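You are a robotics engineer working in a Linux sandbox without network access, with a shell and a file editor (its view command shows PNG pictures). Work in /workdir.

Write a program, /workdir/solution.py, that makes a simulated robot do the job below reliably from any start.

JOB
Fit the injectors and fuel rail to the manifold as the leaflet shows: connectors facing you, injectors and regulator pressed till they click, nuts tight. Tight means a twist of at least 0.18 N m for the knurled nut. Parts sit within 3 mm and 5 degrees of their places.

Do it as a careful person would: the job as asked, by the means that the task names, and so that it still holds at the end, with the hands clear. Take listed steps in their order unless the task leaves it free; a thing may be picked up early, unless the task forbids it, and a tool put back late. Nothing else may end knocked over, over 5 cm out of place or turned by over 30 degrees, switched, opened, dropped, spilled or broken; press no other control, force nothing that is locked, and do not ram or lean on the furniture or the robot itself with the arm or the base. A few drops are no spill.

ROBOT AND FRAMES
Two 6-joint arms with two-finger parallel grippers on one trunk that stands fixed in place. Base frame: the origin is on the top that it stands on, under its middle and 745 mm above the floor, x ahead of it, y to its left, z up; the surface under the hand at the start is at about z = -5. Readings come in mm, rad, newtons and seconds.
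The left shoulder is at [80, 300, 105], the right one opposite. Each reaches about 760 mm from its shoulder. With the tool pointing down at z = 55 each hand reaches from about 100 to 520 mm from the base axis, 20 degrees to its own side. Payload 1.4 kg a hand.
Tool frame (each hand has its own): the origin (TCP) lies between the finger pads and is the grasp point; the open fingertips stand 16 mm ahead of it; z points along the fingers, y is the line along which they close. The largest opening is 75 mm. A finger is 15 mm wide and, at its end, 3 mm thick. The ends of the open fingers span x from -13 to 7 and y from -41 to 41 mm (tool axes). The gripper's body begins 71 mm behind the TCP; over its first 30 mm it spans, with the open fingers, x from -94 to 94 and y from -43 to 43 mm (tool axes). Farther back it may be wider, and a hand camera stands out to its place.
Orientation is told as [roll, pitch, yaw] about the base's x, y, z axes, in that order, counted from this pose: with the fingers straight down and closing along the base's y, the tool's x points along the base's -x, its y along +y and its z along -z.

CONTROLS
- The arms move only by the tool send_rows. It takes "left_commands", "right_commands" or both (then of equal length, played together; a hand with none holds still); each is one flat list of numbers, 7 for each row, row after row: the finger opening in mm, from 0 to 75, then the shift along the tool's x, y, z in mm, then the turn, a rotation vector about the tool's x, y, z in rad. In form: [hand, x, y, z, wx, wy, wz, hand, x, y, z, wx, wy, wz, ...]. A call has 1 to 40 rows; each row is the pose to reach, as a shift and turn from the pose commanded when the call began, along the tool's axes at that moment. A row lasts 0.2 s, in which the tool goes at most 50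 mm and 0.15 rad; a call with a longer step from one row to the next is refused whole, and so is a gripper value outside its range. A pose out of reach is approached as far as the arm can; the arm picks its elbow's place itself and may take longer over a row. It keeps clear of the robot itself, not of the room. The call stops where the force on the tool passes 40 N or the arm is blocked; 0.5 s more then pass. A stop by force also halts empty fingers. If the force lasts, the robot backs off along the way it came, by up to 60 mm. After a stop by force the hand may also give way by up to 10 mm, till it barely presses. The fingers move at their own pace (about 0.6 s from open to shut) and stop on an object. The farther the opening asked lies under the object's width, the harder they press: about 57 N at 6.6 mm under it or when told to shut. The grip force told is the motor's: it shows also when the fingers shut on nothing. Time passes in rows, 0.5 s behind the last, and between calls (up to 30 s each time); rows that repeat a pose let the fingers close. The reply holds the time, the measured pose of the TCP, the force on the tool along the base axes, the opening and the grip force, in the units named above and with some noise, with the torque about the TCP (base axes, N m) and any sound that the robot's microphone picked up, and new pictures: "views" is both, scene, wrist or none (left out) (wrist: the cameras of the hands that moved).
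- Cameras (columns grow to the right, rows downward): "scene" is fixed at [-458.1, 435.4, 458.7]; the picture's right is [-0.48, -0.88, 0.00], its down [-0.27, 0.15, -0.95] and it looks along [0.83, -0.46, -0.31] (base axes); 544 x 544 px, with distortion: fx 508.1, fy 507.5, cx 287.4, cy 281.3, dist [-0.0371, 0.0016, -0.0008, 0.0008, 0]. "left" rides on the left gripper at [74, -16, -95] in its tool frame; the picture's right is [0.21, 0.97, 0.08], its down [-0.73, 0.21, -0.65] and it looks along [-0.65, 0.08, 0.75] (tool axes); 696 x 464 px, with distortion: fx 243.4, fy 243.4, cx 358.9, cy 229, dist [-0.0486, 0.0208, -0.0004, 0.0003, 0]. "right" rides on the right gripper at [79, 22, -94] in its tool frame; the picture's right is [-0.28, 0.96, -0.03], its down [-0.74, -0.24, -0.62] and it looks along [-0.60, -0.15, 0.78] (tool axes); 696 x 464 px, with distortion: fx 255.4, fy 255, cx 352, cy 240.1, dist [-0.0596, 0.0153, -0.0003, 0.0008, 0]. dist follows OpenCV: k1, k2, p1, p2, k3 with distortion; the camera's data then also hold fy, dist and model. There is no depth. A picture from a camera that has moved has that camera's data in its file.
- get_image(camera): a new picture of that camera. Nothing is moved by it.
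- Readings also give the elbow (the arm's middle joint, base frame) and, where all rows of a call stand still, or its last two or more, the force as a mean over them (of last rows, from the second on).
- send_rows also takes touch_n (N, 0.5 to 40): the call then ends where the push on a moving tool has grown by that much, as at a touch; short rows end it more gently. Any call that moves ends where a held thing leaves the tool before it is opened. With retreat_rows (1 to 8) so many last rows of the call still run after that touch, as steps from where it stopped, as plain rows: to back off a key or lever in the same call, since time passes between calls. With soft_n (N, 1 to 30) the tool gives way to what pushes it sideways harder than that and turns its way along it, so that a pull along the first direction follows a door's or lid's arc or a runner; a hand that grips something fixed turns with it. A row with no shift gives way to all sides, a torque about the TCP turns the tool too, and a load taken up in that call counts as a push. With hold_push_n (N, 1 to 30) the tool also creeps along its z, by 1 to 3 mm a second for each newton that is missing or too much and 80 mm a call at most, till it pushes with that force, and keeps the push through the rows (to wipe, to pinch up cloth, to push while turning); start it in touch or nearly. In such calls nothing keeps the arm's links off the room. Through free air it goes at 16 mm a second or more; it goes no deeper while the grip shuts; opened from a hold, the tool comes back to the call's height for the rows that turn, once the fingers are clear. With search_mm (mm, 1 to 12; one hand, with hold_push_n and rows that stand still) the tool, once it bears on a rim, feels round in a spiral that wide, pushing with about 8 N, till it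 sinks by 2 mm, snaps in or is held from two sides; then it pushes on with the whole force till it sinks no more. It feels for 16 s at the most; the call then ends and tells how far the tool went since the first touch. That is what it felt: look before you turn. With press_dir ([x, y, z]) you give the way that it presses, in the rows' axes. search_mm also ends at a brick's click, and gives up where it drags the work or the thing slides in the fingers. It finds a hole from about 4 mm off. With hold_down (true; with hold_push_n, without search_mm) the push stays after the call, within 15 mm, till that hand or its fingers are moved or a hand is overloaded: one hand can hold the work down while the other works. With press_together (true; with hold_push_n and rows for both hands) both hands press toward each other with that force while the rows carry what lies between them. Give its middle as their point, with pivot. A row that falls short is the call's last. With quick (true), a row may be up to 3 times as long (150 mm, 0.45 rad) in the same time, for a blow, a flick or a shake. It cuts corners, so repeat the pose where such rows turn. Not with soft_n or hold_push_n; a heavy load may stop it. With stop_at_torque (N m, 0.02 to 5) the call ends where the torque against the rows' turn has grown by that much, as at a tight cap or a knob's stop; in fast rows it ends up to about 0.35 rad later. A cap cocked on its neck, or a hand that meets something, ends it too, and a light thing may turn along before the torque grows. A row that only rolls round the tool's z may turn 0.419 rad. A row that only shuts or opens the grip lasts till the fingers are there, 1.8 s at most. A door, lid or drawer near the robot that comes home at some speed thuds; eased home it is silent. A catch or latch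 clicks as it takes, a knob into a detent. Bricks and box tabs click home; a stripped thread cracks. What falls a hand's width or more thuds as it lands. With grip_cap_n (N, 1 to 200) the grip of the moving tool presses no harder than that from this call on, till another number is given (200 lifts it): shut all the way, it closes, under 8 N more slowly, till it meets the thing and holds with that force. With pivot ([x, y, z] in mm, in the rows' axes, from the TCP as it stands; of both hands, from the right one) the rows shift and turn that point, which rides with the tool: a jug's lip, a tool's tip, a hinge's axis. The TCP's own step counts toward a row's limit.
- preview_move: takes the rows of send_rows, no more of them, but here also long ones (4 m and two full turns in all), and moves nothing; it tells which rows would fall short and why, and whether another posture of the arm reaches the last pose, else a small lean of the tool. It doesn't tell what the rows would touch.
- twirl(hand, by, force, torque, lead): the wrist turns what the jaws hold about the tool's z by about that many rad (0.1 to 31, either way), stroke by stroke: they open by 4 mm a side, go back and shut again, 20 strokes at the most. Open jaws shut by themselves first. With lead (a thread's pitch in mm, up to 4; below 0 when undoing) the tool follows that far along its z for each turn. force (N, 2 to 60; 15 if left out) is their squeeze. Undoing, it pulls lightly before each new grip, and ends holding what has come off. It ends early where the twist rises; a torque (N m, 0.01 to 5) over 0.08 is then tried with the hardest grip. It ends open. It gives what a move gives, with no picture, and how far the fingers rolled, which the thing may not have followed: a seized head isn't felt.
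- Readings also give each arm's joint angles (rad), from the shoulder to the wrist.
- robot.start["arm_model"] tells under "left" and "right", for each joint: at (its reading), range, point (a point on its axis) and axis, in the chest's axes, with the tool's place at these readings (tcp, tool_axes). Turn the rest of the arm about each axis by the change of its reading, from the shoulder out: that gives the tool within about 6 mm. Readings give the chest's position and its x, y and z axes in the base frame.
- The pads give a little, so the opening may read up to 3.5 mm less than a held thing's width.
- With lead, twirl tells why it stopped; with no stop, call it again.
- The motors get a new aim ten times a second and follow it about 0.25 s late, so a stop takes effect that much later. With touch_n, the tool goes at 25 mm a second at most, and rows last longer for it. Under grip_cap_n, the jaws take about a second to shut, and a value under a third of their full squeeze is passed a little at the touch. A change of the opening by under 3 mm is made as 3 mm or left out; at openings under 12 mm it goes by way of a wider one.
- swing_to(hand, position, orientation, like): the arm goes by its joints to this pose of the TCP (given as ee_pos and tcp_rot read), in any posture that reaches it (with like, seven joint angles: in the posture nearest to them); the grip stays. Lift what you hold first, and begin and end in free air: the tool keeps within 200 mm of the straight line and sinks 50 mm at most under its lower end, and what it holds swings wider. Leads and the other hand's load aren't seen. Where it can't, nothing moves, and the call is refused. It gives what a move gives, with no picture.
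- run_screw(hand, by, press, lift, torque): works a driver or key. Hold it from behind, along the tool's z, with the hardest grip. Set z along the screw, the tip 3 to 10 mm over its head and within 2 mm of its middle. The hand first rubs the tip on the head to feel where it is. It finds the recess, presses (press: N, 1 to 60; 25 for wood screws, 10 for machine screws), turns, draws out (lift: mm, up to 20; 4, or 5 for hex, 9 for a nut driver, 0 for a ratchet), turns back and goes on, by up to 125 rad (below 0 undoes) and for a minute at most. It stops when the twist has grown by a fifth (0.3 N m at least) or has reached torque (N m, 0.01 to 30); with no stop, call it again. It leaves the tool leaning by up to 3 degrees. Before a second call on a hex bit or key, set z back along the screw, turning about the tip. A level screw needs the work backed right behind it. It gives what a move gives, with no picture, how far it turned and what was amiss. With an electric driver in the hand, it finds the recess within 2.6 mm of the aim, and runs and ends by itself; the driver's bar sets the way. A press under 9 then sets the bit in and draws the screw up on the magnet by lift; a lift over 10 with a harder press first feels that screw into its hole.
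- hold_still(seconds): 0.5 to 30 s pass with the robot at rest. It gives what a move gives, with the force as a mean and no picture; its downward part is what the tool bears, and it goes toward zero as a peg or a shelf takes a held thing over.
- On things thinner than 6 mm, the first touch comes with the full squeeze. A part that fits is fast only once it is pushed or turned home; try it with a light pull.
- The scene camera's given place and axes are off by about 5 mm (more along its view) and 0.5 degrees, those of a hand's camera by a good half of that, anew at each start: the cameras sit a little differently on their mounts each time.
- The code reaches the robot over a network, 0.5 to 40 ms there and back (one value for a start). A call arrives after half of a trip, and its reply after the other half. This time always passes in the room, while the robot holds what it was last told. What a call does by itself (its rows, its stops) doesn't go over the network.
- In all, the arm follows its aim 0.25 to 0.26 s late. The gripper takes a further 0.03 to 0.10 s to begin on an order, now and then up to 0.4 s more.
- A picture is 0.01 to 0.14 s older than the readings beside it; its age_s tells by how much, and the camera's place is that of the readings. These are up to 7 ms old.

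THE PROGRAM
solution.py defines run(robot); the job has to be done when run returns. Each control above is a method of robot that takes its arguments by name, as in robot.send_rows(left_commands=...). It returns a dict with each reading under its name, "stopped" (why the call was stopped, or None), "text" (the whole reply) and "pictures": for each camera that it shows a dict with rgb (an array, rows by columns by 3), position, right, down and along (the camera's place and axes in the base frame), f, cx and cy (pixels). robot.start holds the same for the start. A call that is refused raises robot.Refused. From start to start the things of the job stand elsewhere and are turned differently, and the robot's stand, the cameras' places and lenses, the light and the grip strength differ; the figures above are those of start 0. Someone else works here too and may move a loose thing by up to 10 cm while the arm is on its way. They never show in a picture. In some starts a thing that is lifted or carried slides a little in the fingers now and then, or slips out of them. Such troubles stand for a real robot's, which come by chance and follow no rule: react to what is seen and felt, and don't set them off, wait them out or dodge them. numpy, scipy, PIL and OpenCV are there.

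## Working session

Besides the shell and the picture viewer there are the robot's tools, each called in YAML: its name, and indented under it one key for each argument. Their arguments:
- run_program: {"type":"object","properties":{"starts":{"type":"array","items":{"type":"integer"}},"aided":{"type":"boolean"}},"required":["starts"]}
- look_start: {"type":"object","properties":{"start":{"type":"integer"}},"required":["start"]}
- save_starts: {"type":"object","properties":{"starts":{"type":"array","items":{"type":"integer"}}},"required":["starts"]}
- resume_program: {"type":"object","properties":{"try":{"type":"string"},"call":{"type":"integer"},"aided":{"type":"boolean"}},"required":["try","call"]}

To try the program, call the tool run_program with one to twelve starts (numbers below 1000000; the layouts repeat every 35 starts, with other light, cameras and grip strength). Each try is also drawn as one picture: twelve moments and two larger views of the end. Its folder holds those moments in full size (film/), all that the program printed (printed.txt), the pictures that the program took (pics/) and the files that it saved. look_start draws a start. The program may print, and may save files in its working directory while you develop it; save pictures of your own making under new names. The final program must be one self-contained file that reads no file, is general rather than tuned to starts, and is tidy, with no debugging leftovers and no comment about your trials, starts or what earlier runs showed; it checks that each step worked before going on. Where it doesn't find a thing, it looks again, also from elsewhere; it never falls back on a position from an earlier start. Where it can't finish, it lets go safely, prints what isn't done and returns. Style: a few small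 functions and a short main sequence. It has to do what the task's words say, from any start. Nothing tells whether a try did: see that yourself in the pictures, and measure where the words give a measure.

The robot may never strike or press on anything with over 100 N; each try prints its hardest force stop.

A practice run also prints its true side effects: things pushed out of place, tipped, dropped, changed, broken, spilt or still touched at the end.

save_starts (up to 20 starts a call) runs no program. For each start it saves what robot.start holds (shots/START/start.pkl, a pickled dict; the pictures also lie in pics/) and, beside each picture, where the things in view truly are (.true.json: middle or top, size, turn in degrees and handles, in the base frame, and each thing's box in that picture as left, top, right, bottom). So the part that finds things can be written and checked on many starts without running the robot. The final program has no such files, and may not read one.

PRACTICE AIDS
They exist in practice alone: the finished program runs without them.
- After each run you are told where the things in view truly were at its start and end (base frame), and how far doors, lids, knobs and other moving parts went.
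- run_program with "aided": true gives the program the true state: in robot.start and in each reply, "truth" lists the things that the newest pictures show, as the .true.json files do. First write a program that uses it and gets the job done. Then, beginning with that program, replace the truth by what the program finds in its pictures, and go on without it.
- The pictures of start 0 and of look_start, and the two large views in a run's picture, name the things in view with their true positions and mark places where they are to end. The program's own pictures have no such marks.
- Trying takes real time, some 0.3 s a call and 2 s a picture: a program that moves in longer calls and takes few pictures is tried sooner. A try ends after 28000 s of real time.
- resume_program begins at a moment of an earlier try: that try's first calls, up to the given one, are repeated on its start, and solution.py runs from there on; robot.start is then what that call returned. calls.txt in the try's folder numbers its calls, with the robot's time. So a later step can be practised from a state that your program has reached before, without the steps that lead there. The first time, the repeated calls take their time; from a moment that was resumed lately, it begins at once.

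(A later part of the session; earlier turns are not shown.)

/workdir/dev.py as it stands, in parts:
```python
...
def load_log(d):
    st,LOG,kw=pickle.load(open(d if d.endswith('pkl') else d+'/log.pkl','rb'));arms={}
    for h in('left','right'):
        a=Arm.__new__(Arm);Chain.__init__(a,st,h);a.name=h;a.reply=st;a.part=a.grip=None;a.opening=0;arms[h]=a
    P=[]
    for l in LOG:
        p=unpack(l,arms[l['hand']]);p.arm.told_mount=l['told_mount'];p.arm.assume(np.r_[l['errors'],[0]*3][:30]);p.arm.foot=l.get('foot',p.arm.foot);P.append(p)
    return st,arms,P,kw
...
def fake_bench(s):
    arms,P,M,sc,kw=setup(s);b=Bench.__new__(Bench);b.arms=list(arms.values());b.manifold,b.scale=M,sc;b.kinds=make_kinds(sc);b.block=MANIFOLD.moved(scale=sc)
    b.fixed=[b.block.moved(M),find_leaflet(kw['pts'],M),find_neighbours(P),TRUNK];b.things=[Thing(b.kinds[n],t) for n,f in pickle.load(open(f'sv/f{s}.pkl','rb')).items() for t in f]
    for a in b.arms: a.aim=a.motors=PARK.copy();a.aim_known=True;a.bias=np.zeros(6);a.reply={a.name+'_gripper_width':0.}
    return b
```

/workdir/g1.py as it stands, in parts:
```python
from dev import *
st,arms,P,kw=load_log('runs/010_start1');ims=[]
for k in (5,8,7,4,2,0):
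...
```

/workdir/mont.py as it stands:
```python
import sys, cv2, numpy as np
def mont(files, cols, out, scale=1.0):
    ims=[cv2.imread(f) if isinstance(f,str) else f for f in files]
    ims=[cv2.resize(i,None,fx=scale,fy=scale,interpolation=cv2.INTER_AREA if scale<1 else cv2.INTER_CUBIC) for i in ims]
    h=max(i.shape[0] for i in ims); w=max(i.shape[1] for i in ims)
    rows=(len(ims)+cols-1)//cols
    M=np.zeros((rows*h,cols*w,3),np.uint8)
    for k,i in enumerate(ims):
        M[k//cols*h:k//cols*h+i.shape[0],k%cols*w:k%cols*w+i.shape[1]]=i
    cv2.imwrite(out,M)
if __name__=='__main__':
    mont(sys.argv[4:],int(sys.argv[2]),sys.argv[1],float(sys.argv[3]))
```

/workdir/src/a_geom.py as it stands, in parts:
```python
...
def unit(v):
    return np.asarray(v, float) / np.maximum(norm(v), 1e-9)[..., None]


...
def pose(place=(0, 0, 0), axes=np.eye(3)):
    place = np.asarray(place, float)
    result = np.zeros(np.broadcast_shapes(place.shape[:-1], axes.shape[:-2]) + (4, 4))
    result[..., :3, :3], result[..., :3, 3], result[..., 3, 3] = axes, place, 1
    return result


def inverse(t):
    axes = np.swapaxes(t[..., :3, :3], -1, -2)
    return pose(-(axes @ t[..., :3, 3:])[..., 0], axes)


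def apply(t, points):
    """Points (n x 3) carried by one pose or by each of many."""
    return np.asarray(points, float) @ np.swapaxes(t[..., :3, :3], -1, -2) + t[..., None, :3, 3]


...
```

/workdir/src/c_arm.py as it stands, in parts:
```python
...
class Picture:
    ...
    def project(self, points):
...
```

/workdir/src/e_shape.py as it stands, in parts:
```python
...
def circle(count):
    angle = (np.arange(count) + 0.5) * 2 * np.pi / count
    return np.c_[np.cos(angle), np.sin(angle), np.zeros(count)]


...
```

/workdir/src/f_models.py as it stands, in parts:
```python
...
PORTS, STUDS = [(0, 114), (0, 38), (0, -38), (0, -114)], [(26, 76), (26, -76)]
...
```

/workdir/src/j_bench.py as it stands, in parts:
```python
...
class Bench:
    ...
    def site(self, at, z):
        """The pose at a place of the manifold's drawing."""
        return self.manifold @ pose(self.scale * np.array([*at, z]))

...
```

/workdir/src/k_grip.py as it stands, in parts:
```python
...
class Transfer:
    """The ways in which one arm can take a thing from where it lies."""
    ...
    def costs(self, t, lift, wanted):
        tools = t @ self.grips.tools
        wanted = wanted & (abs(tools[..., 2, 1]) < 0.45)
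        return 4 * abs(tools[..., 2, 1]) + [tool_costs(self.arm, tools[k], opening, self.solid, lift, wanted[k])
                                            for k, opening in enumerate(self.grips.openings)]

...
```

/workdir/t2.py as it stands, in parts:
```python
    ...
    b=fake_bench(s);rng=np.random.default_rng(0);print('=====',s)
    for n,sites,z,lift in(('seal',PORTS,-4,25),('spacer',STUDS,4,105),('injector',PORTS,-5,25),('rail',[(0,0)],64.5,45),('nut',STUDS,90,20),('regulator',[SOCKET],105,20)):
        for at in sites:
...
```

```bash
cd /workdir && sed -i "s/('seal',PORTS,-4,25)/('seal',PORTS,3,20)/" t2.py && python3 - <<'E'
from dev import *
b=fake_bench(3)
g=grips_for(b.kinds['injector'],b.scale);print(np.isfinite(g.costs).sum(-1))
g=grips_for(b.kinds['regulator'],b.scale);print(np.isfinite(g.costs).sum(-1))
g=grips_for(b.kinds['rail'],b.scale);print(np.isfinite(g.costs).sum(-1))
for th in b.things:
    if th.kind.name=='injector':
        T=Transfer(b,b.arms[0],th,th.pose);print(th.pose[:3].ravel(),'\n',np.isfinite(T.taking).sum(-1))
for at in PORTS:
  for a in b.arms:
    T=Transfer(b,a,th,th.pose);T.grips=grips_for(b.kinds['injector'],b.scale);print(np.isfinite(T.costs(b.site(at,-5),25,True)).sum(-1)[0])
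E
```

```text
[[48 48 48 48 48 48 48  0  0  0  0  0 48 48 48 48 48 48 48  4  0 48 48 24  0  0  0  0  0  0  0]
 [40 34 30 26 22 18 16 14 12 10  8  8  6  8  8 10 12 14 16 20 24 26 30 34 48 48 48 48 48 48 48]]
[[ 0  0  0 48  0  0  0  0  0  0  0  0  0  0  0 48 48  0  0  0  0  0  0  0  0  0  0  0  0  0  0]
 [48 48 48 48 48 48 48 48 48 48 48 48 48 48 48 48 48 48 48 48 48 48 48 48 12  0  0  0  0  0  0]
 [48 48 48 48 48 48 48 48 48 48 48 48 48 48 48 48 48 48 48 48 48 48 48 48 48 48 48 48 48 48 48]]
[[0 0 0 0 2 2 2 2 2 2 2 2 2 2 2 2 2 2 2 2 0 0 0 0 0 0 0 0 0 0 0]
 [0 0 0 0 2 2 2 2 2 2 2 2 2 2 2 2 2 2 2 2 0 0 0 0 0 0 0 0 0 0 0]
 [0 0 0 0 2 2 1 1 1 0 0 0 0 1 2 2 2 1 0 0 0 0 0 0 0 0 0 0 0 0 0]]
[  0.72  -0.     0.7  582.75  -0.7   -0.01   0.72 328.6    0.01  -1.    -0.01  11.01] 
 [[0 0 0 0 0 0 0 0 0 0 0 0 0 0 0 0 0 0 0 0 0 0 0 0 0 0 0 0 0 0 0]
 [0 0 0 0 0 0 0 0 0 0 0 0 0 0 0 0 0 0 0 0 0 0 0 0 0 0 0 0 0 0 0]]
[ -0.76   0.04   0.65 370.58  -0.65   0.    -0.76 477.99  -0.03  -1.     0.02   8.84] 
 [[0 1 1 2 2 1 0 0 0 0 0 0 0 0 0 0 0 0 0 0 0 0 0 0 0 0 0 0 0 0 0]
 [0 0 0 0 0 0 0 0 0 0 0 0 0 0 0 0 0 0 0 0 0 0 0 0 0 0 1 1 1 0 0]]
[ -0.1   -0.03  -0.99 359.24   0.99   0.12  -0.1  219.65   0.12  -0.99   0.02   8.13] 
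 [[0 0 0 0 0 0 0 0 0 0 0 0 0 0 0 0 0 0 0 0 0 0 0 0 0 0 0 0 0 0 0]
 [0 0 0 0 0 0 0 0 0 0 0 0 0 0 0 0 0 0 0 0 0 0 0 0 0 0 0 1 0 0 0]]
[ -0.33  -0.04  -0.94 298.52   0.94   0.06  -0.33 338.94   0.07  -1.     0.01   8.18] 
 [[0 0 0 0 0 0 0 0 0 0 0 0 0 0 0 0 0 0 0 0 0 0 0 0 0 0 0 0 0 0 0]
 [0 0 0 0 0 0 0 0 0 0 0 0 0 0 0 0 0 0 0 0 0 0 0 0 0 0 0 0 0 0 0]]Traceback (most recent call last):
  File "<stdin>", line 11, in <module>
  File "/workdir/src/k_grip.py", line 59, in __init__
    self.arm, self.kind, self.grips = arm, thing.kind, grips_for(thing.kind, bench.scale)
                                                       ~~~~~~~~~^^^^^^^^^^^^^^^^^^^^^^^^^
  File "/workdir/src/k_grip.py", line 20, in __init__
    points, depths, widths, costs = map(np.array, zip(*HOLDS[kind.name]))
                                                       ~~~~~^^^^^^^^^^^
KeyError: 'regulator stand'
```

```bash
cd /workdir && cat > g4.py <<'E'
from dev import *
st,arms,P,kw=load_log('runs/010_start1');P=[p for p in P if p.tag=='grip'];ims=[]
E=[apply(inverse(p.other),[p.eye])[0] for p in P]
for k,(p,e) in enumerate(zip(P,E)): print(k,p.w,e)
for k in np.argsort([-abs(unit(e)[1]) for e in E])[:4]:
    p,e=P[k],E[k];U,V=np.meshgrid(np.arange(-55,20,.2),np.arange(-70,25,.2))
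    for y in (-np.sign(e[1])*p.w/2,):
        uv=p.project(apply(p.other,np.stack([U,0*U+y,V],-1))).astype(np.float32);im=cv2.remap(p.rgb[...,::-1],uv,None,cv2.INTER_CUBIC);im=(255*(im/255.)**.55).astype(np.uint8)
        f=lambda x,z:(int((x+55)*5),int((z+70)*5))
        for x in range(-50,20,10):
            for z in range(-64,25,10): cv2.circle(im,f(x,z),1,(0,255,255) if x else (0,0,255),-1)
        cv2.putText(im,str(k),(5,20),0,.6,(0,255,255));ims.append(im)
mont(ims,4,'v/a.png')
E
python3 g4.py
```

```text
0 20.1 [151.86 129.79  33.65]
1 75.1 [ 87.09 180.06  95.38]
2 75.1 [-243.    108.92   58.22]
3 20.4 [ -26.9  -113.12  130.38]
4 75.1 [-218.48  138.41  -97.84]
5 75.1 [ -68.53 -262.14  -29.58]
6 20.4 [-162.9   101.55  148.73]
7 75.1 [-160.47 -178.51   -2.34]
8 75.1 [ -33.62 -197.84   59.79]
9 20.1 [-157.93  -37.89  166.  ]
10 74.8 [ 98.74  62.19 120.63]
11 74.8 [-62.91 134.   143.1 ]
12 20.1 [-267.98  -25.     41.09]
13 74.8 [-20.67 260.51 -33.64]
```

View /workdir/v/a.png

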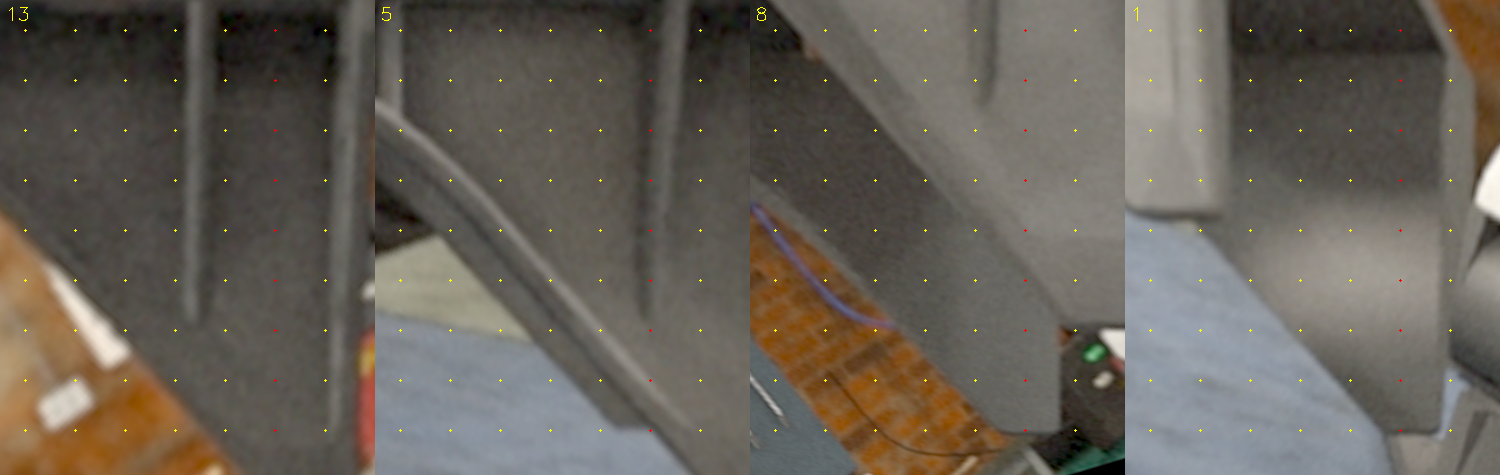

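```bash
cd /workdir && ls && wc -l src/*.py
```

```text
a1.py
build.py
c1.py
cal_test.py
d1.py
d2.py
d3.py
dbg.py
design.py
dev.py
err1.py
f1.py
fitkin.py
g1.py
g2.py
g3.py
g4.py
k1.py
k2.py
kin.py
l1.py
m1.py
m2.py
m3.py
m4.py
m5.py
mont.py
o1.py
oldfit.py
p1.py
p2.py
p3.py
p4.py
p4defs.py
p4m.py
p5.py
p6.py
p7.py
p8.py
pfit.py
pics
probe_lib.py
recal.py
runs
sfm.py
shots
solution.py
src
start0
sv
t1.py
t2.py
tri.py
v
vis0.py
w1.py
   79 src/a_geom.py
   63 src/b_kin.py
  221 src/c_arm.py
  105 src/d_cal.py
  118 src/e_shape.py
   43 src/f_models.py
   83 src/g_fit.py
  257 src/h_find.py
  100 src/i_move.py
  118 src/j_bench.py
  175 src/k_grip.py
 1362 total
```

```bash
cd /workdir && cat src/a_geom.py src/b_kin.py src/c_arm.py
```

```text
"""Fits seals, spacers, injectors, fuel rail, nuts and regulator to the manifold.

Lengths are in mm, angles in rad, and poses are 4 x 4 matrices in the base frame.
"""
import contextlib
import functools
import itertools

import cv2
import numpy as np
from scipy.optimize import least_squares
from scipy.sparse.csgraph import dijkstra
from scipy.spatial import ConvexHull
from scipy.spatial.transform import Rotation

# ---------------------------------------------------------------- geometry

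X, Y, Z = np.eye(3)
DOWN = np.diag([-1.0, 1.0, -1.0])


def norm(v):
    return np.linalg.norm(v, axis=-1)


def unit(v):
    return np.asarray(v, float) / np.maximum(norm(v), 1e-9)[..., None]


def spin(vector):
    """Rotation matrices from rotation vectors."""
    vector = np.asarray(vector, float)
    return Rotation.from_rotvec(vector.reshape(-1, 3)).as_matrix().reshape(vector.shape + (3,))


def about(axis, angle):
    return spin(np.asarray(angle, float)[..., None] * axis)


def rotvec(matrix):
    return Rotation.from_matrix(matrix.reshape(-1, 3, 3)).as_rotvec().reshape(matrix.shape[:-1])


def pose(place=(0, 0, 0), axes=np.eye(3)):
    place = np.asarray(place, float)
    result = np.zeros(np.broadcast_shapes(place.shape[:-1], axes.shape[:-2]) + (4, 4))
    result[..., :3, :3], result[..., :3, 3], result[..., 3, 3] = axes, place, 1
    return result


def inverse(t):
    axes = np.swapaxes(t[..., :3, :3], -1, -2)
    return pose(-(axes @ t[..., :3, 3:])[..., 0], axes)


def apply(t, points):
    """Points (n x 3) carried by one pose or by each of many."""
    return np.asarray(points, float) @ np.swapaxes(t[..., :3, :3], -1, -2) + t[..., None, :3, 3]


def nudge(t, twist):
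    """A pose shifted by twist[:3] and turned about its own origin by twist[3:], both in base axes."""
    twist = np.asarray(twist, float)
    return pose(t[..., :3, 3] + twist[..., :3], spin(twist[..., 3:]) @ t[..., :3, :3])


def shifted(t, shift):
    return pose(t[..., :3, 3] + shift, t[..., :3, :3])


def twist_between(a, b):
    return np.concatenate([b[..., :3, 3] - a[..., :3, 3],
                           rotvec(b[..., :3, :3] @ np.swapaxes(a[..., :3, :3], -1, -2))], -1)


def spacing(poses):
    """How far successive poses lie apart, with a turn counted as the robot's rows count it."""
    steps = twist_between(poses[:-1], poses[1:])
    return np.maximum(norm(steps[:, :3]), 330 * norm(steps[:, 3:]))


# ---------------------------------------------------------------- kinematics

JOINTS = [0, 1, 3, 4, 5, 6]
SHOULDER, UPPER_ARM, FOREARM, FOREARM_BEND, WRIST = 20.0, 264.0, 252.24, -0.2402, 74.0
WRIST_TO_TCP = np.array([44.0, 0.0, 166.27])


class Chain:
    """One arm: a turret, three parallel joints, a side tilt and a roll."""

    def __init__(self, start, name):
        model = start["arm_model"][name]
        self.side, self.limits = np.sign(model["axis"][0][2]), np.array(model["range"])[JOINTS]
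        self.base = np.round(np.add(model["point"][0][:2] + [0], start["chest position"]))

    def links(self, q):
        """The tool's pose, and a point on each joint's axis with that axis."""
        q1, q2, q3, q4, q5, q6 = np.moveaxis(np.asarray(q, float), -1, 0)
        turret = about(Z, self.side * q1)
        pitched = turret @ about(Y, q2 + q3 + q4 - np.pi)
        axes = pitched @ about(X, self.side * (np.pi / 2 - q5)) @ about(Z, -self.side * q6) @ DOWN
        shoulder = self.base + SHOULDER * turret[..., 0]
        elbow = shoulder + UPPER_ARM * (turret @ about(Y, q2))[..., 2]
        wrist = elbow + FOREARM * (turret @ about(Y, q2 + q3 + FOREARM_BEND))[..., 2]
        centre = wrist - WRIST * pitched[..., 2]
        points = np.stack([self.base + 0 * elbow, shoulder, elbow, wrist, centre, centre], -2)
        turns = np.stack([self.side * turret[..., 2], *[turret[..., 1]] * 3,
                          -self.side * pitched[..., 0], self.side * axes[..., 2]], -2)
        return pose(centre + axes @ WRIST_TO_TCP, axes), points, turns

    def forward(self, q):
        return self.links(q)[0]

    def backward(self, t):
        """Joint angles for tool poses; NaN where they are too far."""
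        centre = t[..., :3, 3] - t[..., :3, :3] @ WRIST_TO_TCP - self.base
        heading = np.arctan2(centre[..., 1], centre[..., 0])
        m = about(Z, -heading) @ t[..., :3, :3] @ DOWN
        pitch, tilt = np.arctan2(m[..., 0, 2], m[..., 2, 2]), -np.arcsin(np.clip(m[..., 1, 2], -1, 1))
        out = norm(centre[..., :2]) - SHOULDER + WRIST * np.sin(pitch)
        up = centre[..., 2] + WRIST * np.cos(pitch)
        cosine = (out ** 2 + up ** 2 - UPPER_ARM ** 2 - FOREARM ** 2) / (2 * UPPER_ARM * FOREARM)
        elbow = np.arccos(np.where(abs(cosine) < 1, cosine, np.nan))
        q2 = np.arctan2(out, up) - np.arctan2(FOREARM * np.sin(elbow), UPPER_ARM + FOREARM * np.cos(elbow))
        q3 = elbow - FOREARM_BEND
        return np.stack([self.side * heading, q2, q3, pitch + np.pi - q2 - q3, np.pi / 2 - self.side * tilt,
                         -self.side * np.arctan2(m[..., 1, 0], m[..., 1, 1])], -1)

    def jacobian(self, q, point):
        """How a point that rides on the tool moves (rows 0 to 2) and turns (3 to 5) with each joint."""
        _, points, turns = self.links(q)
        return np.swapaxes(np.concatenate([np.cross(turns, point[..., None, :] - points), turns], -1), -1, -2)

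    def weight(self, q):
        """Roughly the torques (N m) that the arm's own weight puts on the joints."""
        tool, points, turns = self.links(q)
        centres = np.stack([points[..., 1:3, :].mean(-2), points[..., 2:4, :].mean(-2), points[..., 4, :],
                            points[..., 4, :] + 60 * tool[..., :3, 2]], -2)
        borne = np.array([12, 10, 5, 8]) * (np.arange(6)[:, None] <= [1, 2, 3, 5])
        moments = borne @ centres - borne.sum(1)[:, None] * points
        return (np.cross(moments, -Z) * turns).sum(-1) / 1000


# ---------------------------------------------------------------- arms and cameras

STIFFNESS = np.array([80.0, 80, 80, 10, 10, 10])
FRICTION_LAG, LAG_PER_LOAD = np.array([4, 6, 6, 5, 5, 4.5]) / 1000, 0.00065
SLACK = np.array([0, 0, 0, 1.2, 1.5, 0]) / 1000
# Joint offsets, play, flex, and twists of the camera's mount and the arm's foot: usual values and how much they vary.
USUAL_ERRORS = np.r_[[0] * 6, np.array([-3, -0.8, -0.5, -0.6, -0.5, -1.3, 0, 1, 0.5, 4, 10, 0]) / 1000, [0] * 12]
ERROR_SPREAD = np.r_[[0.04] * 6, [0.001] * 6, np.array([0, 0.5, 1, 2, 4, 0]) / 1000, [3] * 3, [0.005] * 3,
                     [3] * 3, 0.003, 0.003, 0]


class Mishap(Exception):
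    """A step went wrong, and may be tried again."""


def read_tool(reply, name):
    return pose(reply[name + "_ee_pos"], Rotation.from_euler("xyz", reply[name + "_tcp_rot"]).as_matrix() @ DOWN)


def read_camera(shot):
    u, _, v = np.linalg.svd(np.array([shot["right"], shot["down"], shot["along"]], float).T)
    return pose(shot["position"], u @ v)


class Picture:
    """A hand camera's picture, with the state of the arm that took it."""

    def __init__(self, arm, shot):
        self.arm, self.rgb, self.opening = arm, shot["rgb"], arm.width
        self.lens = np.array([[shot["f"], 0, shot["cx"]], [0, shot.get("fy", shot["f"]), shot["cy"]], [0, 0, 1]])
        self.distortion = np.array(shot.get("dist", np.zeros(5)), float)
        self.motors = arm.backward(read_camera(shot) @ inverse(arm.told_mount))
        self.lag = arm.aim - self.motors
        self.locate()

    def locate(self):
        self.joints = self.arm.true_joints(self.motors, self.lag)
        self.tool = self.arm.tool_at(self.joints)
        self.pose = self.tool @ self.arm.mount

    @property
    def eye(self):
        return self.pose[:3, 3]

    def project(self, points):
        local = (points - self.eye) @ self.pose[:3, :3]
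        x, y = np.moveaxis(np.clip(local[..., :2] / np.maximum(local[..., 2:], 1), -4, 4), -1, 0)
        k1, k2, p1, p2, k3 = self.distortion
        r = np.minimum(x * x + y * y, 3.8)
        gain = 1 + r * (k1 + r * (k2 + r * k3))
        bent = [x * gain + 2 * p1 * x * y + p2 * (r + 2 * x * x), y * gain + p1 * (r + 2 * y * y) + 2 * p2 * x * y]
        return np.stack(bent, -1) * self.lens.diagonal()[:2] + self.lens[:2, 2]

    def sights(self, pixels):
        """Directions of pixels in the camera's axes."""
        flat = cv2.undistortPointsIter(np.asarray(pixels, float).reshape(-1, 1, 2), self.lens, self.distortion,
                                       None, None, (cv2.TERM_CRITERIA_COUNT, 12, 0))[:, 0]
        return np.c_[flat, np.ones(len(flat))]

    def rays(self, pixels):
        return unit(self.sights(pixels) @ self.pose[:3, :3].T)

    def lab(self):
        return cv2.GaussianBlur(cv2.cvtColor(self.rgb.astype(np.float32) / 255, cv2.COLOR_RGB2Lab), (0, 0), 0.5)

    def sample(self, pixels):
        flat = pixels.reshape(len(pixels), -1, 2).astype(np.float32)
        return cv2.remap(self.lab, flat, None, cv2.INTER_CUBIC, borderMode=cv2.BORDER_REPLICATE).reshape(*pixels.shape[:-1], 3)

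    def unhidden(self):
        """1 where the picture shows something other than its own hand."""
        mask = np.zeros(self.rgb.shape[:2], np.uint8)
        mask[5:-5, 5:-5] = 1
        for corners in fingers(round(self.opening)).solids + PALM.solids[:1]:
            cv2.fillConvexPoly(mask, cv2.convexHull(self.project(apply(self.tool, corners)).astype(np.int32)), 0)
        return cv2.erode(mask, np.ones((5, 5))).astype(np.float32)

    def read(self, layer, points):
        """A layer's values where the points show, and zero where they lie outside the picture."""
        pixels = np.where(((points - self.eye) @ self.pose[:3, 2] > 15)[..., None], self.project(points), -9)
        flat = pixels.reshape(len(pixels), -1, 2).astype(np.float32)
        return cv2.remap(layer, flat, None, cv2.INTER_LINEAR).reshape(points.shape[:-1] + layer.shape[2:])

    def shows(self, points):
        """Which points lie in the picture and not behind the hand's own fingers."""
        pixels = self.project(points)
        height, width = self.rgb.shape[:2]
        inside = (pixels > 4).all(-1) & (pixels < [width - 5, height - 5]).all(-1) & ((points - self.eye) @ self.pose[:3, 2] > 15)
        local = apply(inverse(self.tool), np.vstack([self.eye, points[inside]]))
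        inside[inside] = ~fingers(round(self.opening)).hides(local[0], local[1:], slack=-1.5)
        return inside


class Arm(Chain):
    """An arm that is driven in true joint angles, which differ from its motors' by self.errors."""

    def __init__(self, robot, name):
        super().__init__(robot.start, name)
        self.robot, self.name = robot, name
        self.opening, self.part, self.grip = 75.0, None, None
        self.told_mount = inverse(read_tool(robot.start, name)) @ read_camera(robot.start["pictures"][name])
        self.hear(robot.start)
        self.aim, self.aim_known, self.bias = self.motors, False, np.zeros(6)
        self.assume(USUAL_ERRORS)

    def assume(self, errors):
        self.errors, self.mount = errors, nudge(self.told_mount, errors[18:24])
        self.foot, self.trim = nudge(pose(self.base), errors[24:]) @ pose(-self.base), np.eye(4)

    def hear(self, reply):
        """Takes the motors' angles from the coarse joint readings and the finer reading of the tool's place."""
        q = np.array(reply[self.name + "_joint angles"])[JOINTS]
        tool, weights = self.forward(q), np.repeat([0.0055, 1], 3)
        slopes = self.jacobian(q, tool[:3, 3]) * weights[:, None]
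        misses = twist_between(tool, read_tool(reply, self.name)) * weights
        self.reply, self.motors = reply, q + np.linalg.solve(slopes.T @ slopes + np.eye(6), slopes.T @ misses)

    @property
    def joints(self):
        return self.true_joints(self.motors, self.aim - self.motors)

    @property
    def tool(self):
        return self.tool_at(self.joints)

    @property
    def width(self):
        return self.reply[self.name + "_gripper_width"]

    def true_joints(self, motors, lag):
        offset, play, flex = self.errors[:18].reshape(3, 6)
        weight = self.weight(motors)
        return motors + offset + play * np.tanh(lag / 0.002) + flex * weight + SLACK * np.tanh(weight / 0.05)

    def motors_for(self, q):
        near = q - self.errors[:6]
        return near + q - self.true_joints(near, 0)

    def tool_at(self, q):
        return self.trim @ self.foot @ self.forward(q)

    def joints_for(self, tool):
        return self.backward(inverse(self.trim @ self.foot) @ tool)

    def margin(self, q):
        """Distance to the nearest joint limit; negative where q is out of reach."""
        q = q - self.errors[:6]
        return np.nan_to_num(np.minimum(q - self.limits[:, 0], self.limits[:, 1] - q).min(-1), nan=-1)

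    def look(self):
        return Picture(self, self.robot.get_image(camera=self.name)["pictures"][self.name])

    def play(self, aims, opening=None, **options):
        """Sends motor angles, one set a row, with more rows between those that lie too far apart."""
        self.opening = self.opening if opening is None else float(np.clip(opening, 0, 75))
        if np.isnan(aims).any():
            raise Mishap("a pose is out of reach")
        aims = np.vstack([self.aim, np.clip(aims, self.limits[:, 0] + 0.004, self.limits[:, 1] - 0.004)])
        counts = 1 + (spacing(self.forward(aims)) / 44).astype(int)
        aims = np.vstack([np.linspace(a, b, count + 1)[1:] for a, b, count in zip(aims, aims[1:], counts)])
        for first in range(0, len(aims), 40):
            chunk = aims[first:first + 40]
            steps = inverse(self.forward(self.aim)) @ self.forward(chunk)
            rows = np.c_[np.full(len(chunk), self.opening), steps[:, :3, 3], rotvec(steps[:, :3, :3])]
            self.hear(self.robot.send_rows(**{self.name + "_commands": rows.ravel().tolist()}, **options))
            self.aim = chunk[-1]
            if self.reply["stopped"] or "short" in self.reply["text"]:
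                self.aim, self.aim_known = self.motors, False
                raise Mishap(f"the {self.name} arm stopped: {self.reply['stopped'] or 'a row fell short'}")

    def glide(self, aims, speed=35.0, rest=0, **options):
        """Moves through motor angles at so many mm a row, easing in and out."""
        corners = np.vstack([self.aim, aims])
        dense = np.vstack([np.linspace(a, b, 12, endpoint=False) for a, b in itertools.pairwise(corners)] + [corners[-1]])
        way = np.r_[0, np.cumsum(spacing(self.forward(dense)) + 1e-6)]
        count = int(way[-1] / speed + 1.9)
        pace = np.minimum(1, np.minimum(np.arange(count) + 0.6, count - np.arange(count) - 0.5) / 1.3)
        marks = np.cumsum(pace) / pace.sum() * way[-1]
        rows = np.stack([np.interp(np.r_[marks, [way[-1]] * rest], way, column) for column in dense.T], 1)
        self.play(rows, **options)

    def lean(self, force, point):
        """How far the aim has to lie beyond the motors for a point on the tool to push with a force."""
        return force @ self.jacobian(self.joints, point)[:3] / STIFFNESS / 1000

    def trace(self, *tools, speed=12.0, lean=0.0, **options):
        """Moves straight through tool poses at so many mm a row, leading each joint by its friction."""
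        rows = [self.tool]
        for tool in tools:
            count = int(spacing(np.array([rows[-1], tool]))[0] / speed) + 1
            rows += list(nudge(rows[-1], np.linspace(0, twist_between(rows[-1], tool), count + 1)[1:]))
        wanted = self.motors_for(self.joints_for(np.array(rows)))
        lag = FRICTION_LAG + LAG_PER_LOAD * abs(self.weight(wanted[1:])) - self.errors[6:12]
        lead = lag * np.tanh((np.diff(wanted, axis=0) * (len(rows) - 1) / 0.0012) ** 3)
        self.play(wanted[1:] + lead + self.bias + np.linspace(0, lean + np.zeros(6), len(rows))[1:], **options)

    def settle(self, tool, tolerance=1.0, point=(0, 0, 12), tries=4, speed=12.0):
        """In free air, brings a point of the tool to within the tolerance of where a pose puts it."""
        for _ in range(tries):
            self.trace(tool, speed=speed)
            miss = apply(self.tool, [point])[0] - apply(tool, [point])[0]
            if norm(miss) < tolerance:
                break
            self.bias = np.clip(self.bias + 0.5 * (self.joints_for(tool) - self.joints), -0.03, 0.03)
        log('    settle', self.name, _ + 1, miss, self.bias * 1000)  # DBG
        return norm(miss)

    def set_jaws(self, opening, force=200):
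        self.play([self.aim], opening, grip_cap_n=force)

    def recall_aim(self):
        """In free air, tells the robot an aim outright, so that later rows start from a known one."""
        t = self.forward(self.aim)
        turn = Rotation.from_matrix(t[:3, :3] @ DOWN).as_euler("xyz")
        with contextlib.suppress(self.robot.Refused):
            self.hear(self.robot.swing_to(hand=self.name, position=t[:3, 3].tolist(), orientation=turn.tolist()))
            self.aim_known = True
```

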